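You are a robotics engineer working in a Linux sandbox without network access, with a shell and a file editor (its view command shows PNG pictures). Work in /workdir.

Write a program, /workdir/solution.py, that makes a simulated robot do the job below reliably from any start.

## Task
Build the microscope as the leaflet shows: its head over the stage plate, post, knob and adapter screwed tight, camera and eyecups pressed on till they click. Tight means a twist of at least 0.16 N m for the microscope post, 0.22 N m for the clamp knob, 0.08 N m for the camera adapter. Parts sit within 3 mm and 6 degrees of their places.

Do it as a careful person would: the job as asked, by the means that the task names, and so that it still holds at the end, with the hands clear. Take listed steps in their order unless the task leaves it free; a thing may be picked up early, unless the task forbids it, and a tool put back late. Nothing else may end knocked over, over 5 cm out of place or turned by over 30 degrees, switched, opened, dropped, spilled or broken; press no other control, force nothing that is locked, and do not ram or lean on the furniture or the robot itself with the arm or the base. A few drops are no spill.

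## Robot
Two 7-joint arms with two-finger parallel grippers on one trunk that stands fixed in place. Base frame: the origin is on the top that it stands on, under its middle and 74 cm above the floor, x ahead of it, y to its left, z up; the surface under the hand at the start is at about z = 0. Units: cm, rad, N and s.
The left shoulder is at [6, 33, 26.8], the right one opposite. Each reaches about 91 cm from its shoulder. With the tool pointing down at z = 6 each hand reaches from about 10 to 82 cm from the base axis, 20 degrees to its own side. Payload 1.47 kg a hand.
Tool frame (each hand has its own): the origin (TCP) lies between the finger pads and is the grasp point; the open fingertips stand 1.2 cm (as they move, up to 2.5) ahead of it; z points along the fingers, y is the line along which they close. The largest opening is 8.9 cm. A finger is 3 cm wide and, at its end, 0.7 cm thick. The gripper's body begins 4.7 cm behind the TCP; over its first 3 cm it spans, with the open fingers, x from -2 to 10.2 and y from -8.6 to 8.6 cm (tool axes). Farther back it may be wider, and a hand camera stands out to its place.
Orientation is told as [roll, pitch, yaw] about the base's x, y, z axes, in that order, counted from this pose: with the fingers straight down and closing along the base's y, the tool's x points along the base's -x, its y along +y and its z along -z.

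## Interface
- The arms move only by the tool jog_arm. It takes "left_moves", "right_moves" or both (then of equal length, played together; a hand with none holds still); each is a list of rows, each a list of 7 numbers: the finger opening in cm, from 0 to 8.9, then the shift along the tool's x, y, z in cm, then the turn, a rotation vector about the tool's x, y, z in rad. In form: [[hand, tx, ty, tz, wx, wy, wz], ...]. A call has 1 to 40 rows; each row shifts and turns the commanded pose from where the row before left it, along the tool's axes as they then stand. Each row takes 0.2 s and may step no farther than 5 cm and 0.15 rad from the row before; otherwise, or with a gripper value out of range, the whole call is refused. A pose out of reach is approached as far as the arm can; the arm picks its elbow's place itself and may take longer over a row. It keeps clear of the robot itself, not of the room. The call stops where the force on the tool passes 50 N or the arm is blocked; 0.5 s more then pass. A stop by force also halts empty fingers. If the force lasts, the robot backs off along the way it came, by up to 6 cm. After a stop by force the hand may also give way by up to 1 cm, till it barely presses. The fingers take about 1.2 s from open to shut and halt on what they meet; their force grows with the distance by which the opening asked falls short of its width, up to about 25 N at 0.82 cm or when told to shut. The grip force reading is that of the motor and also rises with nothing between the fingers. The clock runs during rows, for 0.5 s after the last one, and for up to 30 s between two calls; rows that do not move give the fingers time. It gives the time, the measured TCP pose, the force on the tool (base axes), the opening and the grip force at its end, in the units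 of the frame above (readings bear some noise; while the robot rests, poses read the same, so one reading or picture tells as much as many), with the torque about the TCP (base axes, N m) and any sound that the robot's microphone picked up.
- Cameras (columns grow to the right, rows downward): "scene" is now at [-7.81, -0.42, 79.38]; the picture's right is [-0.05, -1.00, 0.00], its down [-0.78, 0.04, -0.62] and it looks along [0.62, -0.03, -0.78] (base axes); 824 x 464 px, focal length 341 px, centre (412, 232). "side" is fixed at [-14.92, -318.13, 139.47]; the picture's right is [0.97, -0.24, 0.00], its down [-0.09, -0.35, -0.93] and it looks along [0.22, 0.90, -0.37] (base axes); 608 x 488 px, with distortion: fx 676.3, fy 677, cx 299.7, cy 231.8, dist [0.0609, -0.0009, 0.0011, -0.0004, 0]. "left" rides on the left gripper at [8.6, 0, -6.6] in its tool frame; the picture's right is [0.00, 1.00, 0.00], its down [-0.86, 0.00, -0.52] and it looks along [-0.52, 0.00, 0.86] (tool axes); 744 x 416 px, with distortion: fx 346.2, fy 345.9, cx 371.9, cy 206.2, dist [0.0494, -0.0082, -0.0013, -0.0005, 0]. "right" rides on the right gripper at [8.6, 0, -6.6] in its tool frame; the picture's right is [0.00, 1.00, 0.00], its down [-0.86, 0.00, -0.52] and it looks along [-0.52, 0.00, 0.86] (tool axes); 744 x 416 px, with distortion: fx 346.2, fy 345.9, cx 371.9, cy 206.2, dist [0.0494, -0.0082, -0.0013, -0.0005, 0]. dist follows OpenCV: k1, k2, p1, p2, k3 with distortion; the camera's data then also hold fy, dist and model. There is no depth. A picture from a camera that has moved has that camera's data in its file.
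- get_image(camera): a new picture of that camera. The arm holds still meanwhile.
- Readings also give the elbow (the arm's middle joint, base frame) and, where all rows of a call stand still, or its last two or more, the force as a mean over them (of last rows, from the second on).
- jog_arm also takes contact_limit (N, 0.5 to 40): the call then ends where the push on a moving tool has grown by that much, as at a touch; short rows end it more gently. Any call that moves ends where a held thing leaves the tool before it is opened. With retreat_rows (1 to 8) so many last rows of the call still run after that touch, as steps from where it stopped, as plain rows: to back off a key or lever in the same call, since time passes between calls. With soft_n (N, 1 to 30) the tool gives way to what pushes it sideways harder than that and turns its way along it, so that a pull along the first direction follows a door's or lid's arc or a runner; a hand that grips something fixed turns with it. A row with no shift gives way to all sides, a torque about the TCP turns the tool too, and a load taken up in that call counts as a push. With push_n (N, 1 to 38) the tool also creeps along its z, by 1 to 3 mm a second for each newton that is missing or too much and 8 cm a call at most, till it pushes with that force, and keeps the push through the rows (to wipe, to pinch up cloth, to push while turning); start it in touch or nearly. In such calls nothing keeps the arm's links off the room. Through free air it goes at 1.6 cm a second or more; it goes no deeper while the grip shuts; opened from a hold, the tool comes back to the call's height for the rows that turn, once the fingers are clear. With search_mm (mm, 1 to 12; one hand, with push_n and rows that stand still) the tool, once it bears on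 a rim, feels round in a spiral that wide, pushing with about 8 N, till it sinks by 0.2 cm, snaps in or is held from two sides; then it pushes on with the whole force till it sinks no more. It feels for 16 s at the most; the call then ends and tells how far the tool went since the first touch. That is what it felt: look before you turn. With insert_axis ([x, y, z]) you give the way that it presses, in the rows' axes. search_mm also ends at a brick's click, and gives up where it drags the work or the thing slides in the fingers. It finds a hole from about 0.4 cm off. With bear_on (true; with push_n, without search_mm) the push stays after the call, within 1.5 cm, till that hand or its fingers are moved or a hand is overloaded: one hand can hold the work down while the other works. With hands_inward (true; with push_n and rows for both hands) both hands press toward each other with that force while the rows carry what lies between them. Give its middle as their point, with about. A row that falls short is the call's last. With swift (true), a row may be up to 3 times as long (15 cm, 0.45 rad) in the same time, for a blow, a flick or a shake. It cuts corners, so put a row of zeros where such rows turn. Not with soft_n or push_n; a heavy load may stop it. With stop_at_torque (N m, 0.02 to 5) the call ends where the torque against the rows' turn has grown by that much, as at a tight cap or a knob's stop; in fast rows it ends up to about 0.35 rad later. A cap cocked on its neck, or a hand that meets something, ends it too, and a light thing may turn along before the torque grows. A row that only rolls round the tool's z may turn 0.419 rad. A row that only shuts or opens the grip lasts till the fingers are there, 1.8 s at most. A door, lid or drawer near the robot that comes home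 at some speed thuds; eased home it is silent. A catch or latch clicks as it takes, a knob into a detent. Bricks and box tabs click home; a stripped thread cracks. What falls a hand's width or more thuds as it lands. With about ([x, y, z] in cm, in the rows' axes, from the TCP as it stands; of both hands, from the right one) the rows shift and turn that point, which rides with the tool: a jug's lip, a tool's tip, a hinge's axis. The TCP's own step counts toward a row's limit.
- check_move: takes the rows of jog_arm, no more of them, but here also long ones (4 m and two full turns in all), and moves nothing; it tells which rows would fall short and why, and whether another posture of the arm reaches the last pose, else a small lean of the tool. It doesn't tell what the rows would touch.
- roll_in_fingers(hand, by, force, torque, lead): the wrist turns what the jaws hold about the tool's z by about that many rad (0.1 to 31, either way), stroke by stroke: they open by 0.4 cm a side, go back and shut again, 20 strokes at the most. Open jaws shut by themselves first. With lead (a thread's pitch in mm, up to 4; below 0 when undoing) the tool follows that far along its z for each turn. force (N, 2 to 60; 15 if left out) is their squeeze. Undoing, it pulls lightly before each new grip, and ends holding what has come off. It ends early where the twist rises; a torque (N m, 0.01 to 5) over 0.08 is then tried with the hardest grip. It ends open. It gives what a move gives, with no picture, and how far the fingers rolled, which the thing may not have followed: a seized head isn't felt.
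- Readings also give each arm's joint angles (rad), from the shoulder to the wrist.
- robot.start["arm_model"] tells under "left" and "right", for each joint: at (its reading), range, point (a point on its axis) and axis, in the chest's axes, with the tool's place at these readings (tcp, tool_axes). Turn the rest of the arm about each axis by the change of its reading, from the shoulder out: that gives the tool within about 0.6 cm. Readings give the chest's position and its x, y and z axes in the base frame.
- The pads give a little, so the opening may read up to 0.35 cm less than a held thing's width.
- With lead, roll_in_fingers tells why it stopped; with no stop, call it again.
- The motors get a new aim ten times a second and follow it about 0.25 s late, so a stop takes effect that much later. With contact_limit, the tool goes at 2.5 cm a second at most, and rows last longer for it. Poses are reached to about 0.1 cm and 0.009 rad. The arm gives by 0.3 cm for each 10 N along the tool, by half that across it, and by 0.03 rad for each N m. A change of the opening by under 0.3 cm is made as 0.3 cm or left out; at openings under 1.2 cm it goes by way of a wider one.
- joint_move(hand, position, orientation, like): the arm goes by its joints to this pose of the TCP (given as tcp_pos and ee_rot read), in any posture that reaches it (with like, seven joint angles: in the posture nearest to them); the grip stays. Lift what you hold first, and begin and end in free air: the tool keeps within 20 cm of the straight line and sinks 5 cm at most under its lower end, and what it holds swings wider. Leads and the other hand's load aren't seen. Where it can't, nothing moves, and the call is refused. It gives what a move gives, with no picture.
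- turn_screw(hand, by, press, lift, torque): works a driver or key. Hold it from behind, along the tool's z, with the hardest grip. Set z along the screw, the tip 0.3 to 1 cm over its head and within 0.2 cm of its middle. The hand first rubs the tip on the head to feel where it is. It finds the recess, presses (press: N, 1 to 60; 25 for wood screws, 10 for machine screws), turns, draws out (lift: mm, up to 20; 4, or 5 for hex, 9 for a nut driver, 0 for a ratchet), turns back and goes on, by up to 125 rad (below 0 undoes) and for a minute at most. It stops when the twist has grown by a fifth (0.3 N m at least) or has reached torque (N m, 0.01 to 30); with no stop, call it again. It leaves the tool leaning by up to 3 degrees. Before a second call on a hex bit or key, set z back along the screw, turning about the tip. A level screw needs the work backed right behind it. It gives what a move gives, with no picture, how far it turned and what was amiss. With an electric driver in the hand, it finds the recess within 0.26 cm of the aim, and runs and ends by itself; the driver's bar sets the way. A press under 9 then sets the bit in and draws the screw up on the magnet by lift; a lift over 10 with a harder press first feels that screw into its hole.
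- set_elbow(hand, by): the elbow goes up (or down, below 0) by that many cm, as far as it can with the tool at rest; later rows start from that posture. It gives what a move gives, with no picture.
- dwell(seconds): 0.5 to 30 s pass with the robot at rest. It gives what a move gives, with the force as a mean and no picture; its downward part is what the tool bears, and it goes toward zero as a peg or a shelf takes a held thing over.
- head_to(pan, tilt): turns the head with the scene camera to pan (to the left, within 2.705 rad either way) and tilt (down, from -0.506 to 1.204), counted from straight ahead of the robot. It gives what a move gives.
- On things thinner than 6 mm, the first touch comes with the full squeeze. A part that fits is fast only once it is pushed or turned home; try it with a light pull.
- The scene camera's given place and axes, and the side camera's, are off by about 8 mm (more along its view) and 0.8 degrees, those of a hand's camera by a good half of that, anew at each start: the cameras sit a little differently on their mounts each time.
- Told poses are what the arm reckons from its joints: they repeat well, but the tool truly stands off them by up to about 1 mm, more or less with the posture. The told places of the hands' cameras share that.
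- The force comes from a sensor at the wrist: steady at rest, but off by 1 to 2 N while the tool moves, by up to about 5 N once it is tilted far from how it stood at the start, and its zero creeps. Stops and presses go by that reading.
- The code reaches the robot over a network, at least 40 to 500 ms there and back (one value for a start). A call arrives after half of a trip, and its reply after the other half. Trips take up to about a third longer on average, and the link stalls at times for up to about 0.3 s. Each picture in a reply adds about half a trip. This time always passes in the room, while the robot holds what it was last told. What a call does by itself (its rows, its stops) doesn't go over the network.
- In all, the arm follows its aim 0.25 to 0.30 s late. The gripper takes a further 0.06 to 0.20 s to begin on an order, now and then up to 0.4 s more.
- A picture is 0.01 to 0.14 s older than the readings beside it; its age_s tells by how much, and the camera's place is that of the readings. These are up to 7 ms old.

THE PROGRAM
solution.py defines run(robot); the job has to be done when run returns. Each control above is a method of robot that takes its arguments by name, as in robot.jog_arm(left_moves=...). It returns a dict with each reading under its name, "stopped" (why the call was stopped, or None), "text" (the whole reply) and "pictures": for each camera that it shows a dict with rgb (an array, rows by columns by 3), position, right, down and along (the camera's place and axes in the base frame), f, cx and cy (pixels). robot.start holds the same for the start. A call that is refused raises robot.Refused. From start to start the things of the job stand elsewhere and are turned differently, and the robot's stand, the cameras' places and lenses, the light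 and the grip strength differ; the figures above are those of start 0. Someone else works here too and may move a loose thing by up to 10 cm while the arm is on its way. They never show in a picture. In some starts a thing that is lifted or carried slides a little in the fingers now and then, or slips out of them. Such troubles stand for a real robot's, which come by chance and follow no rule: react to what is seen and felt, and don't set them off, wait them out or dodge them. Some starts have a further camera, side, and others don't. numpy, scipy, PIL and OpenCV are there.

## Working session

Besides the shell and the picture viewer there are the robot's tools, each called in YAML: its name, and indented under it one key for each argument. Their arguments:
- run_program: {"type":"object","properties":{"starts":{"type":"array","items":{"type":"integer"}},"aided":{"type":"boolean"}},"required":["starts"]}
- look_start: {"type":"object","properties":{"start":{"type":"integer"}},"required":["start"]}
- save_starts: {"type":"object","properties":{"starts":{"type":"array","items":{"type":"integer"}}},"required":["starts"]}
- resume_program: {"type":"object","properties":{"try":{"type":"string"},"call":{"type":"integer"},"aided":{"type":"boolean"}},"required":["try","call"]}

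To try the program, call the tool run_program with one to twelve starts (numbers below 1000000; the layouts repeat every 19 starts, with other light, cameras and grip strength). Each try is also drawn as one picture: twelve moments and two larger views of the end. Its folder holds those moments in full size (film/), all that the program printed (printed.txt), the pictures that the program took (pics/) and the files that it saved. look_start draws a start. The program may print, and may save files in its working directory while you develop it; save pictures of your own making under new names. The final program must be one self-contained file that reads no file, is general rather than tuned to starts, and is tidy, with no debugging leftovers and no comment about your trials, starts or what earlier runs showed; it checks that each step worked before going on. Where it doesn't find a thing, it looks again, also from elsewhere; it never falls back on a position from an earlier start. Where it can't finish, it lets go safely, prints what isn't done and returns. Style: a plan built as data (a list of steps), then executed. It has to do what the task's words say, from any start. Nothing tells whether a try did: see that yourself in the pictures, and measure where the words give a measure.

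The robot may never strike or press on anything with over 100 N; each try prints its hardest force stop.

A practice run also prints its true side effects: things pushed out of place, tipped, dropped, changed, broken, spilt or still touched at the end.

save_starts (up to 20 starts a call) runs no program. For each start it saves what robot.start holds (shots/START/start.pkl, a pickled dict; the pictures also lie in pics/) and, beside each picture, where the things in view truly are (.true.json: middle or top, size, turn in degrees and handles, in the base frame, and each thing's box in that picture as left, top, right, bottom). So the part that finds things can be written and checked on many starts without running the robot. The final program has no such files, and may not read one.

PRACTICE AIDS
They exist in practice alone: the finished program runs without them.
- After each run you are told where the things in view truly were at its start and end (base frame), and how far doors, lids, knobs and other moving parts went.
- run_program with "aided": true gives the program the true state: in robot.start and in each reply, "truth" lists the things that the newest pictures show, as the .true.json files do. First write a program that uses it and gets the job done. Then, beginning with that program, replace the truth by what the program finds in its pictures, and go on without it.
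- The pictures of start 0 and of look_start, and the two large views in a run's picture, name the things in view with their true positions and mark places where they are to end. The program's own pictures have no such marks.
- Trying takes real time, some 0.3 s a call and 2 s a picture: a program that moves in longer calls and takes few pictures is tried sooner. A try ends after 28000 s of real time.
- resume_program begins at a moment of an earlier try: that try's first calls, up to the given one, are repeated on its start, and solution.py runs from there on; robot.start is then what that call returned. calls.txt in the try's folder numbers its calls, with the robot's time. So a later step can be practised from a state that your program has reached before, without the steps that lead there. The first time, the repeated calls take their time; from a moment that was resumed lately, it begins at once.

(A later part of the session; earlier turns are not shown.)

```bash
cd /workdir && cat src/a_geometry.py src/b_parts.py src/c_vision.py
```

```text
"""Builds the stereo microscope that the leaflet shows, step by step.

Every part has a solid model. The models are fitted to the edges in the hand cameras' pictures, and the
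same solids keep the arms clear of things. Lengths are in cm, angles in rad, poses are 4x4 matrices.
"""
import math
from contextlib import contextmanager, suppress
from dataclasses import dataclass, field
from functools import cache

import cv2
import numpy as np
from scipy.sparse.csgraph import shortest_path
from scipy.spatial.transform import Rotation

# ---------------------------------------------------------------- geometry

PI = math.pi
X, Y, Z = np.eye(3)
TOOL_DOWN = np.diag([-1.0, 1.0, -1.0])


def unit(v):
    v = np.asarray(v, float)
    return v / np.maximum(np.linalg.norm(v, axis=-1, keepdims=True), 1e-12)


def spin(vector):
    return Rotation.from_rotvec(vector).as_matrix()


def spin_vector(matrix):
    return Rotation.from_matrix(matrix).as_rotvec()


def angle_between(a, b):
    return math.acos(float(np.clip(unit(a) @ unit(b), -1, 1)))


def wrapped(angle):
    return (angle + PI) % (2 * PI) - PI


def pose(at=(0, 0, 0), axes=None):
    T = np.eye(4)
    T[:3, 3] = at
    if axes is not None:
        T[:3, :3] = axes
    return T


def turned(vector):
    return pose(axes=spin(vector))


def shifted(T, by):
    return pose(by) @ T


def inverse(T):
    return pose(-T[:3, :3].T @ T[:3, 3], T[:3, :3].T)


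def apply(T, points):
    return np.asarray(points, float) @ T[:3, :3].T + T[:3, 3]


def yaw_of(T):
    return math.atan2(T[1, 0], T[0, 0])


def swing(a, b):
    """The shortest turn that takes direction a to direction b."""
    axis = np.cross(a, b)
    if np.linalg.norm(axis) < 1e-9:
        axis = np.cross(a, X if abs(unit(a)[0]) < 0.9 else Y)
    return spin(unit(axis) * angle_between(a, b))


def between(A, B, share):
    turn = spin_vector(A[:3, :3].T @ B[:3, :3])
    return pose(A[:3, 3] + share * (B[:3, 3] - A[:3, 3]), A[:3, :3] @ spin(share * turn))


def gap(A, B):
    """Distance and angle between two poses."""
    return np.linalg.norm(A[:3, 3] - B[:3, 3]), np.linalg.norm(spin_vector(A[:3, :3].T @ B[:3, :3]))


class Solid:
    """A prism along its own z whose section is a rounded rectangle; hollow where it has a wall.

    It widens by `taper` for each cm along z. A `smooth` solid shows no crease against its own colour.
    """

    def __init__(self, colour, T, half, corner=0.0, wall=0.0, taper=0.0, smooth=False):
        self.colour, self.T, self.half, self.corner, self.wall = colour, T, np.array(half, float), corner, wall
        self.taper, self.smooth = taper, smooth
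        self.back = inverse(T)
        count = 36 if corner else 4
        angles = np.arange(count) * 2 * PI / count
        self.normals = np.c_[np.cos(angles), np.sin(angles)]
        self.offsets = np.abs(self.normals) @ (self.half[:2] - corner) + corner

    def outline(self, inset=0.0):
        """The section's corners; corner i lies between side i and side i + 1."""
        sides = np.stack([self.normals, np.roll(self.normals, -1, 0)], 1)
        offsets = np.stack([self.offsets, np.roll(self.offsets, -1)], 1) - inset
        return np.linalg.solve(sides, offsets[..., None])[..., 0]

    def rims(self, inset=0.0):
        """The corners of its two ends."""
        return np.array([np.c_[self.outline(inset - self.taper * z), np.full(len(self.normals), z)]
                         for z in (-self.half[2], self.half[2])])

    def distance(self, points):
        p = np.abs(apply(self.back, points))
        q = p[..., :2] - (self.half[:2] - self.corner)
        side = np.linalg.norm(np.maximum(q, 0), axis=-1) + np.minimum(q.max(-1), 0) - self.corner
        if self.wall:
            side = np.maximum(side, -side - self.wall)
        end = p[..., 2] - self.half[2]
        return np.hypot(np.maximum(side, 0), np.maximum(end, 0)) + np.minimum(np.maximum(side, end), 0)

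    def hit(self, eye, rays):
        """How far along each ray the solid is met (inf for a miss), and its outward normal there."""
        o, d = apply(self.back, eye), rays @ self.back[:3, :3].T
        faces = np.c_[self.normals, np.full(len(self.normals), -self.taper)]
        rate = d @ faces.T
        rate[np.abs(rate) < 1e-9] = 1e-9
        rise = np.where(np.abs(d[:, 2]) < 1e-9, 1e-9, d[:, 2])

        def span(inset):
            t = (self.offsets - inset - faces @ o) / rate
            enter, leave = np.where(rate < 0, t, -np.inf), np.where(rate > 0, t, np.inf)
            return enter.max(1), leave.min(1), faces[enter.argmax(1)], -faces[leave.argmin(1)]

        enter, leave, normal, _ = span(0.0)
        ends = (np.array([[-1.0], [1.0]]) * self.half[2] - o[2]) / rise
        normal = np.where((ends.min(0) > enter)[:, None], -np.sign(rise)[:, None] * Z, normal)
        enter, leave = np.maximum(enter, ends.min(0)), np.minimum(leave, ends.max(0))
        if self.wall:
            bore_enter, bore_leave, _, bore_normal = span(self.wall)
            hollow = (bore_enter < enter) & (enter < bore_leave)
            enter, normal = np.where(hollow, bore_leave, enter), np.where(hollow[:, None], bore_normal, normal)
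        return np.where((enter < leave) & (enter > 0), enter, np.inf), normal @ self.T[:3, :3].T

    def edges(self, eye, spacing):
        """Points on the rims, creases and outlines that an eye may see, and the edges' directions."""
        starts, ends, eye = [], [], apply(self.back, eye)
        for inset in (0.0, self.wall) if self.wall else (0.0,):
            for rim in self.rims(inset):
                starts.append(rim)
                ends.append(np.roll(rim, -1, 0))
        facing = self.normals @ eye[:2] > self.offsets + self.taper * eye[2]
        low, high = self.rims()[:, (facing != np.roll(facing, -1)) | (self.corner == 0)]
        starts.append(low)
        ends.append(high)
        starts, steps = np.vstack(starts), np.vstack(ends) - np.vstack(starts)
        reach = np.r_[0, np.cumsum(np.linalg.norm(steps, axis=1))]
        marks = np.arange(spacing / 2, reach[-1], spacing)
        i = np.searchsorted(reach, marks) - 1
        points = starts[i] + steps[i] * ((marks - reach[i]) / (reach[i + 1] - reach[i]))[:, None]
        return apply(self.T, points), unit(steps[i]) @ self.T[:3, :3].T

    def moved(self, T):
        return Solid(self.colour, T @ self.T, self.half, self.corner, self.wall, self.taper, self.smooth)

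    def filled(self):
        return Solid(self.colour, self.T, self.half, self.corner)


def block(colour, x, y, z, corner=0.0, wall=0.0, T=np.eye(4)):
    """A solid between the limits x, y and z of the frame T."""
    limits = np.array([x, y, z], float)
    return Solid(colour, T @ pose(limits.mean(1)), (limits[:, 1] - limits[:, 0]) / 2, corner, wall)


def rod(colour, start, end, radius, bore=0.0):
    """A round solid; start and end are points, or heights on the z axis."""
    start, end = (np.array(p, float) if np.ndim(p) else p * Z for p in (start, end))
    half = (radius, radius, np.linalg.norm(end - start) / 2)
    return Solid(colour, pose((start + end) / 2, swing(Z, end - start)), half, radius, radius - bore if bore else 0.0)


def bend(colour, *knots):
    """Smooth round solids through knots in the xz plane, each given as x, z and radius."""
    solids = []
    for (x0, z0, r0), (x1, z1, r1) in zip(knots, knots[1:]):
        shape = rod(colour, (x0, 0, z0), (x1, 0, z1), (r0 + r1) / 2)
        solids.append(Solid(colour, shape.T, shape.half, shape.corner, 0.0, (r1 - r0) / (2 * shape.half[2]), True))
    return solids


def first_hit(solids, eye, rays):
    """Depth, normal and index of the nearest solid along each ray (index -1 for none)."""
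    depth, normal, index = np.full(len(rays), np.inf), np.zeros((len(rays), 3)), np.full(len(rays), -1)
    for i, solid in enumerate(solids):
        to = solid.T[:3, 3] - eye
        near = np.flatnonzero(to @ to - (rays @ to) ** 2 <= solid.half @ solid.half)
        if len(near):
            t, n = solid.hit(eye, rays[near])
            nearer = t < depth[near]
            near = near[nearer]
            depth[near], normal[near], index[near] = t[nearer], n[nearer], i
    return depth, normal, index


# ---------------------------------------------------------------- the kit

MAT_TOP, MAT_HALF = 0.7, np.array([14.5, 32.0])
GRAZE = 0.12  # the mat counts as this much thinner, so that fingertips may come down on it
BASE_TOP, STUD_X, STAGE_X, SOCKET_Y = 1.6, -7.8, 0.6, 6.4
BRIDGE = pose((3.37, 0, 7.36), spin(Y * PI / 4))
TUBE_Y, TUBE_END = 3.1, 4.87
HOLDERS = ((10.6, -21.5), (10.6, -26.8))
EASEL_FACE = pose((9.2, 0, 0), spin(-Y * 0.47))


def socket(x, y, z):
    return [block('black', (x - a, x + a), (y - b, y + b), (z, z + 1.4)) for a, b in ((0.75, 1.02), (1.02, 0.75))]


# Each model stands on its own z = 0, the way up that it has in the finished microscope.
MODELS = {
    'mat': [block('green', (-14.5, 14.5), (-32, 32), (0, MAT_TOP - GRAZE), 1.0)],
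    'fixtures': [*(s for x, y in HOLDERS for s in socket(x, y, MAT_TOP)),
                 *(block('black', (x - 0.45, x + 0.45), (11.3, 15.0), (MAT_TOP, 1.15)) for x in (-6.0, 6.1)),
                 *(block('black', (x - 0.45, x + 0.45), (y, y + 0.5), (MAT_TOP, 1.9))
                   for x in (-6.0, 6.1) for y in (11.3, 14.5))],
    'leaflet': [block('white', (-0.2, 0), (-21, 21), (0, 29.7), T=EASEL_FACE)],
    'base': [block('white', (-11, 11), (-8.5, 8.5), (0, BASE_TOP), 2.25),
             rod('metal', (STUD_X, 0, BASE_TOP), (STUD_X, 0, BASE_TOP + 1.15), 0.45),
             rod('white', (STAGE_X, 0, BASE_TOP), (STAGE_X, 0, BASE_TOP + 0.3), 3.45, 3.05),
             *socket(STAGE_X, SOCKET_Y, BASE_TOP), *socket(STAGE_X, -SOCKET_Y, BASE_TOP)],
    'stage plate': [rod('black', 0, 0.8, 2.9)],
    'lamp': [block('black', (-0.585, 0.585), (-0.585, 0.585), (0, 3.4)),
             *bend('metal', (0, 3.4, 0.31), (0, 5.9, 0.31), (0.24, 6.6, 0.31), (0.62, 7.15, 0.31), (1.28, 7.09, 0.31)),
             *bend('blue', (1.18, 7.2, 0.51), (1.49, 6.81, 0.88), (2.42, 5.67, 0.88))],
    'post': [rod('metal', 0, 16.65, 1.245), rod('metal', 16.65, 18.05, 0.35)],
    'sleeve': [rod('black', 0, 11.0, 1.67, 1.33)],
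    'focus arm': [rod('white', 0, 6.0, 1.97, 1.34), block('white', (1.6, 4.88), (-1.9, 1.9), (0, 6.0)),
                  *(rod('black', (3.25, s * 2.2, 3.3), (3.25, s * 3.63, 3.3), 1.6) for s in (-1, 1)),
                  rod('white', (8.42, 0, 0), (8.42, 0, 1.8), 3.39, 2.68)],
    'knob': [rod('red', 0, 1.82, 1.78)],
    'head': [rod('black', 0, 4.0, 2.51), block('white', (-3.4, 3.4), (-2.9, 2.9), (4.0, 8.8), 0.5),
             rod('metal', 8.8, 9.6, 1.08), rod('black', 9.6, 9.61, 0.78),
             block('white', (-1.8, 1.8), (-4.8, 4.8), (-1.5, 1.5), 0.8, T=BRIDGE),
             *(rod('black', *apply(BRIDGE, [(0, y, 1.5), (0, y, TUBE_END)]), 1.52, 1.18) for y in (-TUBE_Y, TUBE_Y))],
    'adapter': [rod('metal', 0, 2.9, 1.7), rod('metal', 2.9, 3.78, 0.92), rod('black', 3.78, 3.79, 0.69)],
    'camera': [rod('blue', 0, 3.68, 1.97), rod('black', 3.68, 3.8, 1.49)],
    'eyepiece': [rod('metal', 0, 1.8, 1.1), rod('black', 1.8, 3.35, 1.54), rod('white', 3.35, 3.7, 1.54),
                 rod('black', 3.7, 4.37, 1.54), rod('black', 4.37, 4.99, 1.24), rod('blue', 4.99, 5.0, 1.0)],
    'eyecup': [rod('black', 0, 1.47, 1.72, 1.33), rod('metal', 1.47, 1.48, 1.72, 1.33)],
}
ROUND = {'stage plate', 'post', 'sleeve', 'knob', 'adapter', 'camera', 'eyepiece', 'eyecup'}


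@cache
def hull_points(kind):
    """The corners of a model's solids."""
    return np.vstack([apply(s.T, rim) for s in MODELS[kind] for rim in s.rims()])


@dataclass(eq=False)
class Thing:
    """A thing on the bench with its pose, as last seen.

    `sunk` is how far it must be drawn along its axis to be free, `rolled` how far it has been screwed on;
    `failed` lists the hands and grips that failed on it.
    """
    kind: str
    T: np.ndarray
    built: bool = False
    sunk: float = 0.0
    rolled: float = 0.0
    failed: list = field(default_factory=list)

    @property
    def doubted(self):
        """Whether a picture that fails to show it is reason to break off; after some failures, touch decides."""
        return not self.built and len(self.failed) < 3

    def solids(self):
        return [s.moved(self.T) for s in MODELS[self.kind]]

    def middle(self):
        points = hull_points(self.kind)
        return apply(self.T, (points.min(0) + points.max(0)) / 2)


# ---------------------------------------------------------------- vision

COLOURS = ('black', 'white', 'blue', 'red', 'metal', 'green')
BLACK, WHITE, BLUE, RED, METAL, GREEN = range(len(COLOURS))


def ramp(value, low, high):
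    return np.clip((value - low) / (high - low), 0, 1)


class View:
    """One picture with its camera. `bias` and `mount` correct the camera's told pose; `white` is its reading of white."""

    def __init__(self, picture, mount=np.eye(4), white=(180.0, 180.0, 180.0), bias=0.0):
        u, _, v = np.linalg.svd(np.array([picture['right'], picture['down'], picture['along']], float).T)
        self.told = pose(np.add(picture['position'], bias), u @ v)
        self.focal = np.array([picture['f'], picture.get('fy', picture['f'])], float)
        self.centre = np.array([picture['cx'], picture['cy']], float)
        self.distortion = np.array(picture.get('dist', [0.0] * 5), float)
        self.raw = np.asarray(picture['rgb'])[..., :3]
        self.size = np.array(self.raw.shape[1::-1])
        self.tool, self.screens = None, []
        self.set_mount(mount)
        self.set_white(white)

    def set_mount(self, mount):
        self.T = self.told @ mount
        self.eye = self.T[:3, 3]

    def set_white(self, white):
        self.rgb = cv2.GaussianBlur(self.raw.astype(np.float32), (0, 0), 0.6) / np.float32(white)
        r, g, b = cv2.split(cv2.GaussianBlur(self.rgb, (0, 0), 0.7))
        light = (r + g + b) / 3
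        green = ramp((g - np.maximum(r, b)) / (g + 0.1), 0.07, 0.17)
        blue = ramp((b - np.maximum(r, g)) / (b + 0.1), 0.10, 0.22)
        red = ramp((r - np.maximum(g, b)) / (r + 0.1), 0.2, 0.35)
        grey = (1 - green) * (1 - blue) * (1 - red)
        sand = ramp((r + g - 2 * b) / (r + g + 0.2), 0.035, 0.07)
        black = grey * (1 - ramp(light, 0.33, 0.48)) * (1 - sand * ramp(light, 0.15, 0.3))
        white = grey * ramp(light, 0.25, 0.45) * (1 - sand)
        metal = ramp(light, 0.1, 0.25) * (1 - blue) * (1 - red) * (1 - 0.7 * green) * (1 - 0.7 * sand)
        self.colour = np.stack([black, white, blue, red, metal, green])

    def project(self, points, T=None):
        p = apply(inverse(self.T if T is None else T), points)
        depth = np.maximum(p[..., 2], 1e-3)
        x, y = np.clip(p[..., 0] / depth, -1.6, 1.6), np.clip(p[..., 1] / depth, -1.6, 1.6)
        k1, k2, p1, p2, k3 = self.distortion
        rr = x * x + y * y
        gain = 1 + rr * (k1 + rr * (k2 + rr * k3))
        bent = [x * gain + 2 * p1 * x * y + p2 * (rr + 2 * x * x), y * gain + p1 * (rr + 2 * y * y) + 2 * p2 * x * y]
        return np.stack(bent, -1) * self.focal + self.centre

    def rays(self, pixels):
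        K = np.array([[self.focal[0], 0, self.centre[0]], [0, self.focal[1], self.centre[1]], [0, 0, 1]])
        flat = cv2.undistortPoints(np.asarray(pixels, float).reshape(-1, 1, 2), K, self.distortion).reshape(-1, 2)
        return unit(np.c_[flat, np.ones(len(flat))]) @ self.T[:3, :3].T

    def on_level(self, pixels, z):
        rays = self.rays(pixels)
        return self.eye + rays * ((z - self.eye[2]) / rays[:, 2])[:, None]

    def inside(self, pixels, margin=3):
        return ((pixels > margin) & (pixels < self.size - 1 - margin)).all(-1)

    def read(self, image, pixels):
        """Interpolated values of an image at a two-dimensional array of pixels."""
        grid = pixels.astype(np.float32) - np.float32(0.5)
        return cv2.remap(image, grid[..., 0], grid[..., 1], cv2.INTER_LINEAR, borderMode=cv2.BORDER_REPLICATE)


class Outline:
    """The edges of a model at pose T that one view can see, with the colour due on each side (-1: background)."""

    def __init__(self, view, solids, T, others=(), pitch=3.0):
        self.view = view
        eye = apply(inverse(T), view.eye)
        pixel = np.linalg.norm(eye) / view.focal[0]
        found = [s.edges(eye, pitch * pixel) for s in solids]
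        points, along = (np.vstack([f[k] for f in found]) for k in (0, 1))
        owner = np.concatenate([np.full(len(f[0]), i) for i, f in enumerate(found)])
        depth, rays = np.linalg.norm(points - eye, axis=1), unit(points - eye)
        across = unit(np.cross(rays, along))
        keep = view.inside(view.project(apply(T, points))) & (np.abs((rays * along).sum(1)) < 0.97)
        colours = np.array([COLOURS.index(s.colour) for s in solids] + [-1])
        screens = [s.moved(inverse(T)) for s in [*view.screens, *others]]
        sides = []
        for sign in (-1, 1):
            sides.append(first_hit(solids, eye, unit(rays + sign * across * 0.7 / view.focal[0])))
            keep &= first_hit(screens, eye, unit(rays + sign * across * 3.0 / view.focal[0]))[0] > depth - 0.3
        (t0, n0, i0), (t1, n1, i1) = sides
        keep &= np.maximum(t0, t1) > depth - 0.1
        keep &= (i0 == owner) | (i1 == owner)
        same = colours[i0] == colours[i1]
        keep &= ~same | ((n0 * n1).sum(1) < 0.8) & ~np.array([s.smooth for s in solids])[owner]
        self.points, self.across, self.owner = points[keep], across[keep], owner[keep]
        self.sides = np.c_[colours[i0], colours[i1]][keep]
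        self.trust = np.where(same, 0.4, 1.0)[keep]

    def locate(self, T, camera=None):
        """The edge points' pixels and the unit normals there."""
        at = self.view.project(apply(T, self.points), camera)
        return at, unit(self.view.project(apply(T, self.points + 0.01 * self.across), camera) - at)

    def profile(self, T, reach):
        """Steps along each normal, the contrast there, and how well an edge there suits the model (0 to 1)."""
        view = self.view
        self.at, self.normal = self.locate(T)
        steps = np.arange(-reach - 2, reach + 2.1, 0.5)
        line = self.at[:, None] + steps[:, None] * self.normal[:, None]
        sideways = (self.normal[:, ::-1] * [1, -1])[:, None]
        rgb = sum(view.read(view.rgb, line + k * sideways) for k in (-1, 0, 1)) / 3
        rise = rgb[:, 6:-2] - rgb[:, 2:-6]
        contrast = np.sqrt((rise ** 2).mean(-1))
        light = np.minimum(rgb[:, 8:].mean(-1), rgb[:, :-8].mean(-1))
        suits = 1 - np.exp(-np.maximum(contrast - 0.008, 0) / (0.025 + 0.07 * light))
        shares = {c: view.read(view.colour[c], line) for c in np.unique(self.sides) if c >= 0}
        for side, (own, other) in enumerate(((slice(None, -8), slice(8, None)), (slice(8, None), slice(None, -8)))):
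            for c, share in shares.items():
                rows = self.sides[:, side] == c
                suits[rows] *= 0.2 + 0.8 * share[rows, own]
                rows &= self.sides[:, 1 - side] != c
                if c == BLACK:
                    suits[rows] *= np.where(rise[rows].mean(-1) * (1 - 2 * side) > 0, 1.0, 0.2)
                if c != METAL:
                    suits[rows] *= 1 - 0.6 * share[rows, other]
        return steps[4:-4], contrast, suits

    def search(self, T, reach):
        """Finds up to three likely edges within `reach` pixels of each point."""
        steps, contrast, suits = self.profile(T, reach + 0.5)
        before, middle, after = contrast[:, :-2], contrast[:, 1:-1], contrast[:, 2:]
        worth = np.where((middle >= before) & (middle > after), suits[:, 1:-1], 0)
        offset = steps[1:-1] + 0.25 * (before - after) / np.minimum(before - 2 * middle + after, -1e-6)
        best = np.argsort(-worth, 1)[:, :3]
        self.offsets, self.worth = np.take_along_axis(offset, best, 1), np.take_along_axis(worth, best, 1)

    def slip(self, T, camera=None):
        """How far each point has moved along its normal since the search."""
        return ((self.view.project(apply(T, self.points), camera) - self.at) * self.normal).sum(1)

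    def match(self, slip, spread):
        """Each point's miss from its likeliest edge, and the weight that it deserves."""
        miss = self.offsets - slip[:, None]
        weight = self.worth * np.exp(-0.5 * (miss / spread) ** 2)
        best = weight.argmax(1)[:, None]
        return np.take_along_axis(miss, best, 1)[:, 0], np.take_along_axis(weight, best, 1)[:, 0] * self.trust


def nudged(T, by):
    """T shifted by by[:3] and turned by by[3:], in its own axes."""
    return T @ pose(by[:3], spin(by[3:]))


def settle(outlines, slips, spread, prior, values):
    """Improves parameters so that slips(parameters), a list with one array an outline, meets the found edges.

    `prior` holds the parameters' likely sizes.
    """
    base = np.concatenate(slips(values))
    jacobian = np.stack([np.concatenate(slips(values + 1e-4 * e)) - base for e in np.eye(len(values))], 1) / 1e-4
    for _ in range(5):
        miss, weight = map(np.concatenate, zip(*(o.match(s, spread) for o, s in zip(outlines, slips(values)))))
        weighted = jacobian.T * weight
        information = weighted @ jacobian + np.diag(1 / prior ** 2)
        values = values + np.linalg.solve(information, weighted @ miss - values / prior ** 2)
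    return values


def outlines_of(views, solids, T, others=()):
    return [o for o in (Outline(view, solids, T, others) for view in views) if len(o.points) >= 12]


def support(outlines, slips):
    """The share of the model's visible edges that lie on edges in the pictures; small solids count for more."""
    owner = np.concatenate([o.owner for o in outlines])
    matched = np.bincount(owner, np.concatenate([o.match(slip, 1.0)[1] for o, slip in zip(outlines, slips)]))
    due = np.bincount(owner, np.concatenate([o.trust for o in outlines]))
    return (matched / np.sqrt(due + 3)).sum() / (1 + (due / np.sqrt(due + 3)).sum())


def fit_linked(views, bodies, poses, count, reaches):
    """The `count` parameters for which bodies at poses(parameters) meet the edges in the views, and their support.

    A body is a list of solids with a list of the solids that may hide it. A parameter is likely to lie within 1.
    """
    values, strength = np.zeros(count), 0.0
    for reach in reaches:
        now = poses(values)
        found = {o: k for k, (solids, others) in enumerate(bodies) for o in outlines_of(views, solids, now[k], others)}
        if not found:
            return values, 0.0
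        for outline, k in found.items():
            outline.search(now[k], reach)

        def slips(trial):
            moved = poses(trial)
            return [outline.slip(moved[k]) for outline, k in found.items()]

        values = settle(found, slips, max(0.7, reach / 2.5), np.full(count, 0.5), values)
        strength = support(found, slips(values))
    return values, strength


def fit(views, solids, T, prior, others=(), reaches=(6, 3, 2)):
    """Moves a model from pose T until its edges meet those in the views.

    `prior` tells how far T may be off: along and about the axes of T, or as a 6 x n matrix whose columns are
    the motions that are free. Returns the pose and its support.
    """
    freedom = np.diag(prior) if np.ndim(prior) == 1 else np.asarray(prior)
    values, strength = fit_linked(views, [(solids, others)], lambda v: [nudged(T, freedom @ v)], freedom.shape[1], reaches)
    return nudged(T, freedom @ values), strength


class Chart:
    """The colours of several views laid onto level planes over a piece of the bench, to seek models in."""

    def __init__(self, views, low, high, cell=0.25, ground=lambda xy: 0.0):
        self.views, self.low, self.cell = views, np.array(low, float), cell
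        self.grid = np.stack(np.meshgrid(*(np.arange(a, b, cell) for a, b in zip(low, high)), indexing='ij'), -1)
        self.ground = np.broadcast_to(ground(self.grid), self.grid.shape[:2])
        self.masks, self.levels = [self.unscreened(view) for view in views], {}

    @staticmethod
    def unscreened(view):
        u, v = np.meshgrid(np.arange(2, view.size[0], 4), np.arange(2, view.size[1], 4))
        free = first_hit(view.screens, view.eye, view.rays(np.stack([u, v], -1)))[2].reshape(u.shape) < 0
        return cv2.resize(cv2.erode(free.astype(np.float32), np.ones((3, 3))), tuple(view.size))

    def level(self, z):
        """Each colour's share at height z over the ground; where no view sees, all are zero."""
        if z not in self.levels:
            points = np.dstack([self.grid, self.ground + z])
            total, count = np.zeros((len(COLOURS), *self.ground.shape), np.float32), 0.05
            for view, mask in zip(self.views, self.masks):
                pixels = view.project(points)
                sharpness = (25 / np.linalg.norm(points - view.eye, axis=-1)) ** 3
                weight = (view.inside(pixels) * view.read(mask, pixels) * sharpness).astype(np.float32)
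                total += np.stack([view.read(share, pixels) for share in view.colour]) * weight
                count = count + weight
            self.levels[z] = total / count
        return self.levels[z]

    def probes(self, solids):
        """Points on a model's top with their colours, and points around it that should lack them."""
        corners = np.vstack([s.T[:3, 3] + sign * np.abs(s.T[:3, :3]) @ s.half for s in solids for sign in (-1, 1)])
        low, high = corners.min(0)[:2], corners.max(0)[:2]
        pitch = max(0.22, math.sqrt(np.prod(high - low)) / 16)
        flat = np.stack(np.meshgrid(*(np.arange(a - 3 * pitch, b + 3 * pitch, pitch) for a, b in zip(low, high))), -1)
        flat = flat.reshape(-1, 2)
        depth, _, index = first_hit(solids, 1e4 * Z, unit(np.c_[flat, np.full(len(flat), -1e4)]))
        on = index >= 0
        apart = np.linalg.norm(flat[:, None] - flat[on], axis=-1)
        nearest = np.flatnonzero(on)[apart.argmin(1)]
        around = (apart.min(1) > 1.3 * pitch) & (apart.min(1) < 3.1 * pitch)
        colours = np.array([COLOURS.index(s.colour) for s in solids])[index[nearest]]
        weights = np.where(on, 1 / np.sqrt(np.bincount(index[on]) + 1)[index[nearest]], 0)
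        weights = weights / weights.sum() - 0.6 * around / around.sum()
        used = weights != 0
        return flat[used], np.round(2 * (1e4 - depth[nearest]))[used] / 2, colours[used], weights[used]

    def seek(self, solids, yaws=(0.0,), count=4, apart=2.0, allowed=True):
        """The likeliest places of a model that rests on the ground, as (score, pose)."""
        flat, heights, colours, weights = self.probes(solids)
        pad = int(np.linalg.norm(flat, axis=1).max() / self.cell) + 2
        rows, columns = self.ground.shape
        padded = {key: np.pad(self.level(key[0])[key[1]], pad) for key in set(zip(heights, colours))}
        best, best_yaw = np.full((rows, columns), -1.0), np.zeros((rows, columns))
        for yaw in yaws:
            score = np.zeros((rows, columns), np.float32)
            cells = np.round(flat @ spin(Z * yaw)[:2, :2].T / self.cell).astype(int) + pad
            for (i, j), z, colour, weight in zip(cells, heights, colours, weights):
                score += np.float32(weight) * padded[z, colour][i:i + rows, j:j + columns]
            best_yaw[score > best] = yaw
            best = np.maximum(best, score)
        best, found = np.where(allowed, best, -1), []
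        for _ in range(count):
            cell = np.unravel_index(best.argmax(), best.shape)
            found.append((best[cell], pose((*self.grid[cell], self.ground[cell]), spin(Z * best_yaw[cell]))))
            best[np.linalg.norm(self.grid - self.grid[cell], axis=-1) < apart] = -1
        return found
```

```bash
cd /workdir && cat src/d_arms.py src/e_bench.py
```

```text
# ---------------------------------------------------------------- arms and hands

CAMERA_MOUNT = pose((8.6, 0, -6.6), np.array([[0, 1, 0], [-0.8556, 0, -0.5176], [-0.5176, 0, 0.8556]]).T)
WIDE_OPEN = 8.9
ARM_ROOM = 1.0


class Trouble(Exception):
    """A move or a check did not come out as it should."""


class NoWay(Trouble):
    """A hand can't get where it should."""


def fingertip(opening):
    """How far the fingertips stand ahead of the TCP; they swing on links 5.5 cm long."""
    return math.sqrt(5.5 ** 2 - (opening / 2 - 0.893) ** 2) - 3.0


def finger_solids(opening):
    """What the fingers hide from their own camera, in the tool's frame."""
    tip, half = fingertip(opening), opening / 2
    return [block('black', (-1.55, 1.55), sorted((s * (half - 0.03), s * (half + thick))), (tip - back, tip - front))
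            for s in (-1, 1) for thick, front, back in ((0.75, -0.05, 1.3), (1.35, 1.2, 3.6), (3.0, 3.6, 7.0))]


def gripper_balls(opening):
    """Rows of x, y, z and radius that fill the gripper, in the tool's frame."""
    tip, half = fingertip(opening), opening / 2
    balls = [(9.1, 0, -7.9, 2.0), (6.6, 0, -10.1, 0.8), (5, 0, -11.2, 0.8), (0, 0, -6.7, 2.1), (0, 0, -17, 4.0)]
    for s in (-1, 1):
        balls += [(x, s * (half + 0.33), tip - back, 0.33)
                  for x in np.linspace(-1.2, 1.2, 5) for back in (0.3, 0.9, 1.5, 2.2, 2.9, 3.5)]
        balls += [(x, s * (half + 0.7), tip - back, 0.6) for x in (-0.8, 0, 0.8) for back in (1.8, 2.7, 3.6)]
        balls += [(x, s * (half + 1.1), tip - back, 0.9) for x in (-0.7, 0.7) for back in (4.4, 5.8)]
        balls += [(0, s * (half + out), tip - back, 1.0) for out, back in ((2.1, 5.4), (3.1, 6.3), (4.2, 7.1))]
        balls += [(x, s * y, -5.4, 0.85) for x in (-1.2, 1.2) for y in (0.7, 2.3, 4.0)]
        balls += [(0, s * 3, -6.8, 2.2), (0, s * 2.2, -10, 3.1), (0, s * 1.5, -13.5, 3.8), (0, s * 4.2, -16.8, 1.3),
                  (-4.3, s * 0.9, -9.7, 2.3)]
    return np.array(balls)


@cache
def model_balls(kind):
    """Small balls on a model's rims and along its solids."""
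    balls = []
    for s in MODELS[kind]:
        radius = min(0.4, s.half.min())
        if radius > 0.05:
            ring = s.outline(radius)[::3 if s.corner else 1]
            for z in np.linspace(-1, 1, 2 + int(s.half[2])) * (s.half[2] - radius):
                balls.append(np.c_[apply(s.T, np.c_[ring, np.full(len(ring), z)]), np.full(len(ring), radius)])
    return np.vstack(balls)


def carried(balls, poses):
    """The balls' middles for each of the poses."""
    return balls[:, :3] @ poses[:, :3, :3].transpose(0, 2, 1) + poses[:, None, :3, 3]


def clearance(solids, points, radii, enough=3.0):
    """For each row of balls, the smallest gap to any solid, or `enough` if that is less."""
    gaps = np.full(len(points), enough)
    low, high = (points - radii[:, None]).min(1), (points + radii[:, None]).max(1)
    for solid in solids:
        middle, reach = solid.T[:3, 3], np.abs(solid.T[:3, :3]) @ solid.half
        rows = np.maximum(low - middle - reach, middle - reach - high).max(1) < np.maximum(gaps, 0)
        if rows.any():
            gaps[rows] = np.minimum(gaps[rows], (solid.distance(points[rows]) - radii).min(1))
    return gaps


class Arm:
    """The kinematics and the bulk of one arm."""

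    def __init__(self, start, side):
        model = start['arm_model'][side]
        chest = pose(start['chest position'], np.array(start['chest axes']).T)
        self.at, self.limits = np.array(model['at']), np.array(model['range'])
        self.points, self.axes = apply(chest, model['point']), unit(np.array(model['axis']) @ chest[:3, :3].T)
        self.rest = chest @ pose(model['tcp'], np.array(model['tool_axes']).T)
        self.cross = np.array([np.cross(axis, np.eye(3)).T for axis in self.axes])
        P, A, down = self.points, self.axes, self.rest[:3, 2]
        upper, fore = unit(P[2] - P[1]), A[4] * np.sign(A[4] @ (P[4] - P[3]))
        shoulder_in, elbow_in, wrist_in = A[[1, 3, 5]] * (1 if side == 'right' else -1)
        housing = [P[1] + 7.6 * shoulder_in + s * 1.9 * np.cross(A[1], upper) for s in (-1, 1)]
        runs = [(0, P[1] - 22 * Z, P[1], 6.3), (1, P[1] + 3 * shoulder_in, P[1], 5.8),
                *((1, edge - 2 * upper, edge + 12 * upper, 4.0) for edge in housing),
                (1, P[1] + 4 * shoulder_in + 12 * upper, P[1] + 12.5 * upper, 5.5), (2, P[1] + 15 * upper, P[1] + 22 * upper, 5.3),
                (2, P[3] + 2.5 * elbow_in, P[3] - 6 * elbow_in, 5.5), (3, P[4] - 33 * fore - 5 * elbow_in, P[4] - 26 * fore, 5.5),
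                (3, P[4] - 26 * fore, P[4] - 14 * fore, 4.8), (4, P[4] - 13 * fore, P[4] - 6 * fore - 5.5 * wrist_in, 4.4),
                (4, P[4] - 6 * wrist_in, P[4] + wrist_in, 4.4), (5, P[4], P[6] - 9.7 * down, 4.5),
                (5, P[6] - 11 * down, P[6] - 4 * down, 4.3)]
        balls = [(link, *middle, radius) for link, a, b, radius in runs
                 for middle in np.linspace(a, b, 1 + math.ceil(1.3 * np.linalg.norm(b - a) / radius))]
        self.links, self.balls = np.array(balls)[:, 0].astype(int), np.array(balls)[:, 1:]

    def frames(self, joints):
        """How each link has moved from its pose at the start, for each row of joint angles."""
        turn = (np.atleast_2d(joints) - self.at)[..., None, None]
        own = np.tile(np.eye(4), (len(turn), 7, 1, 1))
        own[..., :3, :3] += np.sin(turn) * self.cross + (1 - np.cos(turn)) * (self.cross @ self.cross)
        own[..., :3, 3] = self.points - np.einsum('nkij,kj->nki', own[..., :3, :3], self.points)
        for k in range(1, 7):
            own[:, k] = own[:, k - 1] @ own[:, k]
        return own

    def tools(self, joints):
        return self.frames(joints)[:, 6] @ self.rest

    def bulk(self, joints):
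        frames = self.frames(joints)[:, self.links]
        return np.einsum('nmij,mj->nmi', frames[..., :3, :3], self.balls[:, :3]) + frames[..., :3, 3]

    def solve(self, tools, seeds=None):
        """Joint angles with the elbow up for each tool pose, and whether they reach it."""
        if seeds is None:
            wrist = tools[:, :3, 3] - 22 * tools[:, :3, 2] - self.points[1]
            joints = np.tile([0, 0.3, 0, 1.6, 0, 1.2, 0], (len(tools), 1))
            joints[:, 0] = np.arctan2(wrist[:, 1], wrist[:, 0]) * np.sign(self.axes[0, 2])
            now = self.tools(joints)[:, :3, :3]
            twist = now.transpose(0, 2, 1) @ tools[:, :3, :3]
            roll = np.arctan2(twist[:, 1, 0] - twist[:, 0, 1], twist[:, 0, 0] + twist[:, 1, 1])
            joints[:, 6] = roll * np.sign(self.axes[6] @ self.rest[:3, 2])
        else:
            joints = np.array(np.broadcast_to(seeds, (len(tools), 7)))
        error, busy = np.zeros(len(tools)), np.arange(len(tools))
        for _ in range(30):
            frames = self.frames(joints[busy])
            now = frames[:, 6] @ self.rest
            axes = np.einsum('nkij,kj->nki', frames[..., :3, :3], self.axes)
            points = np.einsum('nkij,kj->nki', frames[..., :3, :3], self.points) + frames[..., :3, 3]
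            jacobian = np.concatenate([np.cross(axes, now[:, None, :3, 3] - points) / 20, axes], 2)
            jacobian[:, 2] = 0
            miss = np.c_[(tools[busy, :3, 3] - now[:, :3, 3]) / 20,
                         spin_vector(tools[busy, :3, :3] @ now[:, :3, :3].transpose(0, 2, 1))]
            normal = jacobian.transpose(0, 2, 1) @ jacobian + 1e-3 * np.eye(6)
            step = (jacobian @ np.linalg.solve(normal, miss[..., None]))[..., 0]
            joints[busy] += step / np.maximum(1, np.abs(step).max(1, keepdims=True) / 0.5)
            joints[busy, 3] = np.clip(joints[busy, 3], 0.55, 2.9)
            error[busy] = np.linalg.norm(miss, axis=1)
            busy = busy[error[busy] > 2e-4]
            if not len(busy):
                break
        if seeds is None:
            joints[:, [4, 6]] = wrapped(joints[:, [4, 6]])
        within = ((joints > self.limits[:, 0] + 0.08) & (joints < self.limits[:, 1] - 0.08)).all(1)
        return joints, within & (error < 2e-3)


class Hand:
    """One arm's gripper and camera.

    `readings` is shared by both hands and holds the robot's latest reply; `bias` shifts what this arm reckons so that
    it agrees with the other arm.
    """

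    def __init__(self, robot, side, readings):
        self.robot, self.side, self.readings = robot, side, readings
        self.arm = Arm(robot.start, side)
        self.outward = 1 if side == 'left' else -1
        self.mount, self.white = np.eye(4), np.full(3, 180.0)
        self.bias, self.correction = np.zeros(3), np.eye(4)
        self.opening, self.loose_opening = WIDE_OPEN, WIDE_OPEN
        self.load, self.grip, self.load_width, self.least_width = None, None, 0.0, 0.0
        self.sounds = ''

    def reading(self, name):
        return np.array(self.readings[f'{self.side}_{name}'], float)

    @property
    def joints(self):
        return self.reading('joint angles')

    @property
    def width(self):
        return float(np.clip(self.reading('grip_width'), 0, WIDE_OPEN))

    @property
    def told(self):
        return pose(self.reading('tcp_pos'), Rotation.from_euler('xyz', self.reading('ee_rot')).as_matrix() @ TOOL_DOWN)

    @property
    def T(self):
        """The tool's pose in the frame that this hand's camera measures in."""
        return self.correction @ self.told

    def call(self, control, **arguments):
        try:
            reply = getattr(self.robot, control)(**arguments)
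        except self.robot.Refused as refusal:
            raise NoWay(f'{control} was refused: {refusal}') from refusal
        self.readings.update(reply)
        self.sounds += str(reply.get('heard', ''))
        return reply

    def check_load(self):
        if self.load and self.width < self.least_width:
            raise Trouble(f'the {self.load.kind} has slipped')

    def look(self):
        picture = self.call('get_image', camera=self.side)['pictures'][self.side]
        view = View(picture, self.mount, self.white, self.bias)
        view.tool = view.told @ inverse(CAMERA_MOUNT)
        view.screens = [s.moved(view.tool) for s in finger_solids(self.width)]
        self.correction = view.tool @ inverse(self.told)
        return view

    def rows(self, way, stride=2.5, here=None):
        """The rows of jog_arm that take the tool straight through the poses of `way`."""
        rows, here = [], self.T if here is None else here
        for goal in way:
            distance, angle = gap(here, goal)
            count = max(1, math.ceil(max(distance / stride, angle / min(0.12, 0.1 * stride))))
            stops = [between(here, goal, k / count) for k in range(count + 1)]
            for a, b in zip(stops, stops[1:]):
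                step = inverse(a) @ b
                rows.append([self.opening, *map(float, step[:3, 3]), *map(float, spin_vector(step[:3, :3]))])
            here = goal
        return rows

    def jog(self, rows, **options):
        """Plays rows; returns why they were stopped, or None."""
        for first in range(0, len(rows), 40):
            stopped = self.call('jog_arm', **{f'{self.side}_moves': rows[first:first + 40]}, **options)['stopped']
            self.check_load()
            if stopped:
                return stopped
        return None

    def move(self, *way, stride=2.5, **options):
        return self.jog(self.rows(way, stride), **options)

    def still(self, count=1):
        return [[self.opening, 0, 0, 0, 0, 0, 0]] * count

    def press(self, direction, force, rows=3, **options):
        """Creeps along a direction of the base frame until the tool pushes with the force."""
        return self.jog(self.still(rows), push_n=force, insert_axis=(self.T[:3, :3].T @ direction).tolist(), **options)

    def set_opening(self, opening):
        if abs(opening - self.opening) > 0.05:
            self.opening = float(opening)
            self.jog(self.still())

    def swing_to(self, joints, splits=3):
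        """Goes by the joints to a posture; a swing that is refused is made in two halves."""
        tool = self.arm.tools(joints)[0]
        angles = Rotation.from_matrix(tool[:3, :3] @ TOOL_DOWN).as_euler('xyz')
        self.correction = pose(self.bias)
        try:
            stopped = self.call('joint_move', hand=self.side, position=tool[:3, 3].tolist(), orientation=angles.tolist(),
                                like=[float(q) for q in joints])['stopped']
        except NoWay:
            if not splits:
                raise
            for posture in ((self.joints + joints) / 2, joints):
                self.swing_to(posture, splits - 1)
            return
        self.check_load()
        if stopped:
            raise Trouble(stopped)

# ---------------------------------------------------------------- the bench and ways across it

WALL_FROM_MAT = 58.0
TRAVEL_ROOM, LEAST_ROOM = 2.0, 1.05
SWIVEL = 0.6


class Bench:
    """What is known to stand on the bench and around it, and where the hands can go."""

    def __init__(self, hands):
        self.hands, self.things, self.room, self.unseen = hands, [], [], []
        self.built = {}

    def set_room(self, mat):
        """The bench top, the head camera's mast, and the wall with its switch box to the left of the mat."""
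        self.room = [block('white', (-30, 120), (-120, 120), (-20, 0)), block('black', (-25, 1), (-5, 5), (0, 90)),
                     block('white', (-110, 100), (WALL_FROM_MAT, 90), (0, 120), T=mat),
                     block('white', (-27, 25), (WALL_FROM_MAT - 5, 90), (36, 70), T=mat)]

    def all(self, kind):
        return [thing for thing in self.things if thing.kind == kind]

    def one(self, kind):
        return self.all(kind)[0]

    def loose(self, kind=None):
        return [thing for thing in self.things if thing.kind in GRIPS and not thing.built and kind in (None, thing.kind)]

    def seat_of(self, step):
        return self.built[step.host].T @ step.seat

    def riders(self, name):
        """A built part and all that sits on it."""
        return [self.built[name], *(thing for step in PLAN if isinstance(step, Step) and step.host == name
                                    and step.name in self.built for thing in self.riders(step.name))]

    def other(self, hand):
        return self.hands[self.hands[0] is hand]

    def solids(self, but=()):
        loads = [hand.load for hand in self.hands]
        return [s for thing in self.things if thing not in but and thing not in loads for s in thing.solids()]

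    def ground(self, xy):
        """The height of what a small thing would rest on at xy: the bench, the mat or the base."""
        points, height = np.concatenate([xy, np.zeros_like(xy[..., :1])], -1), 0.0
        for kind, half, top in (('mat', MAT_HALF, MAT_TOP), ('base', (11, 8.5), MAT_TOP + BASE_TOP)):
            for thing in self.all(kind):
                height = np.where((np.abs(apply(inverse(thing.T), points)[..., :2]) < half).all(-1), top, height)
        return height

    def gripper_room(self, tools, opening, but=(), extra=()):
        balls = gripper_balls(opening)
        solids = [*self.solids(but), *extra, *self.room, *self.unseen]
        return clearance(solids, carried(balls, tools), balls[:, 3])

    def load_room(self, kind, poses, but=()):
        balls = model_balls(kind)
        return clearance([*self.solids(but), *self.room, *self.unseen], carried(balls, poses), balls[:, 3])

    def arm_room(self, hand, joints):
        """How clear the links are of the room, of their own pedestal and of things, beyond a margin."""
        arm = hand.arm
        moving, bulk = arm.links > 0, arm.bulk(joints)
        room = clearance([*self.solids(), *self.room, *self.unseen], bulk[:, moving], arm.balls[moving, 3], 6.0)
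        pedestal = rod('white', arm.points[1] * (1, 1, 0), arm.points[1] + 4 * Z, 9.0)
        balls = gripper_balls(WIDE_OPEN)
        own = clearance([pedestal], carried(balls, arm.tools(joints)), balls[:, 3], 6.0)
        return np.minimum(room, own) - ARM_ROOM

    def mutual_room(self, hand, joints):
        """How clear this arm is of the other one, beyond a margin."""
        other, balls = self.other(hand), gripper_balls(WIDE_OPEN)
        balls = np.vstack([balls[balls[:, 3] >= 1], [(0, y, 0, 2.5) for y in (-4, 0, 4)]])
        mine, theirs = (np.concatenate([h.arm.bulk(q), carried(balls, h.arm.tools(q))], 1)
                        for h, q in ((hand, joints), (other, other.joints)))
        radii = np.r_[hand.arm.balls[:, 3], balls[:, 3]]
        gaps = np.linalg.norm(mine[:, :, None] - theirs[0], axis=-1) - radii[:, None] - radii
        return gaps.min((1, 2)) - 3.0

    def travel_room(self, hand, joints):
        """How clear the arm, the gripper and its load are of everything, in each posture."""
        tools = hand.arm.tools(joints)
        room = np.minimum(self.gripper_room(tools, hand.width), self.mutual_room(hand, joints))
        room = np.minimum(room, self.arm_room(hand, joints) + 1.0)
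        if hand.load:
            room = np.minimum(room, self.load_room(hand.load.kind, tools @ inverse(hand.grip)))
        return room

    def route(self, hand, goal, room, gain):
        """Postures through which the joints can go straight to the posture `goal` with so much room.

        Where an end is tight, the room must grow by `gain` for each cm away from it.
        """
        start, arm = hand.joints, hand.arm
        ends = np.array([start, goal])
        tools = arm.tools(ends)
        lifts = [(0, 0, 8), (0, 0, 16), (-6, 0, 14), (-10, 0, 24), (0, 0, 26)]
        raised, reached = arm.solve(np.array([shifted(T, lift) for T in tools for lift in lifts]),
                                    np.repeat(ends, len(lifts), 0))
        high = [[share * start[0] + (1 - share) * goal[0], -0.1, 0, 1.7, 0, 1.5, roll]
                for share in (0, 0.5, 1) for roll in (start[6], goal[6])]
        nodes = np.vstack([ends, raised[reached], high])
        end_room = np.minimum(self.travel_room(hand, ends) - 0.3, room)
        cost = np.linalg.norm((nodes[:, None] - nodes) * (1.5, 1.5, 1, 1.2, 0.6, 0.6, 0.3), axis=-1) + 0.3
        passed = set()

        def passable(i, j):
            count = 3 + int(np.abs((nodes[j] - nodes[i]) * (2, 2, 1, 1.5, 1, 1, 0.5)).sum() / 0.06)
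            postures = np.linspace(nodes[i], nodes[j], count)
            away = np.linalg.norm(arm.tools(postures)[:, None, :3, 3] - tools[:, :3, 3], axis=-1)
            wanted = np.minimum((end_room + gain * np.maximum(away - 1, 0)).min(1), room)
            return (self.travel_room(hand, postures) >= wanted).all()

        while True:
            lengths, previous = shortest_path(np.where(np.isfinite(cost), cost, 0), indices=0, return_predecessors=True)
            if not np.isfinite(lengths[1]):
                return None
            path = [1]
            while path[0]:
                path.insert(0, previous[path[0]])
            for i, j in zip(path, path[1:]):
                if (i, j) not in passed and not passable(i, j):
                    cost[i, j] = cost[j, i] = np.inf
                    break
                passed.add((i, j))
            else:
                return nodes[path]

    def travel(self, hand, goal):
        """Takes a hand to the posture `goal`; False, with no move, where there is no way."""
        routes = (self.route(hand, goal, *wish) for wish in ((TRAVEL_ROOM, 0.25), (TRAVEL_ROOM, 0.03), (LEAST_ROOM, 0.03)))
        route = next((route for route in routes if route is not None), None)
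        if route is None:
            return False
        for a, b in zip(route, route[1:]):
            hops = math.ceil(np.abs((b - a) * (1, 1, 1, 1, 0.8, 0.8, 0.3)).max() / 0.9 - 0.02)
            for posture in np.linspace(a, b, hops + 1)[1:]:
                hand.swing_to(posture)
        return True

    def postures(self, hand, tools, seeds=None):
        """Joint angles for each tool pose and how awkward they are; inf where the arm can't take the pose.

        Without seeds, the elbow leans inward where that gives a cramped arm more room.
        """
        q, reached = hand.arm.solve(tools, seeds)
        room = self.arm_room(hand, q)
        cost = (ramp(room, 3, 0) + 2 * ramp(q[:, 3], 1.1, 0.55) + 3 * ramp(np.abs(q[:, 5]), 0.6, 0.15)
                + 2 * ramp(np.abs(q[:, [4, 6]]), 2.3, 3.0).sum(1) + 0.3 * np.abs(q[:, 4]) + 0.1 * np.abs(q[:, 6]))
        cost = np.where(reached & (room > 0), cost, np.inf)
        cramped = np.flatnonzero(reached & (room < 1.0) & (q[:, 0] < 0.5))
        if seeds is None and len(cramped):
            leaning, other_cost = self.postures(hand, tools[cramped], q[cramped] + SWIVEL * np.array([1, 0, -1, 0, 0, 0, 0]))
            better = other_cost < cost[cramped]
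            q[cramped[better]], cost[cramped[better]] = leaning[better], other_cost[better]
        return q, cost

    def go_to_any(self, hand, tools, costs=0.0):
        """Takes a hand to the handiest of several tool poses; returns its index, or None if none can be reached."""
        tools = np.asarray(tools)
        joints, cost = self.postures(hand, tools)
        room = self.travel_room(hand, joints)
        cost = cost + costs + 0.25 * np.abs(joints - hand.joints).sum(1) + 8 * ramp(room, TRAVEL_ROOM, LEAST_ROOM)
        cost[room < LEAST_ROOM] = np.inf
        for index in np.argsort(cost)[:6]:
            if np.isfinite(cost[index]) and self.travel(hand, joints[index]):
                return index
        return None

    def park(self, hand):
        """Takes a hand up and as far out to its own side as there is room."""
        side = min(42.0, self.one('mat').T[1, 3] + 38) if hand.outward > 0 else 50.0
        places = np.array([(33, side, 42), (38, side - 4, 46), (30, side - 9, 48), (30, 29, 48), (30, 24, 48)])
        tools = [pose(place * (1, hand.outward, 1), spin(Z * yaw) @ TOOL_DOWN)
                 for place in places for yaw in np.arange(8) * PI / 4]
        if self.go_to_any(hand, tools, np.repeat([0, 2, 4, 6, 8], 8)) is None:
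            raise NoWay(f'the {hand.side} hand finds no way aside')

    def give_way_to(self, hand):
        self.park(self.other(hand))


def vantage(target, distance, heading, dip):
    """The tool pose from which the hand's camera looks at a target along a heading, dipped below the level."""
    along = spin(Z * heading) @ spin(Y * dip) @ X
    right = spin(Z * heading) @ Y
    return pose(target - distance * along, np.c_[right, np.cross(along, right), along]) @ inverse(CAMERA_MOUNT)
```

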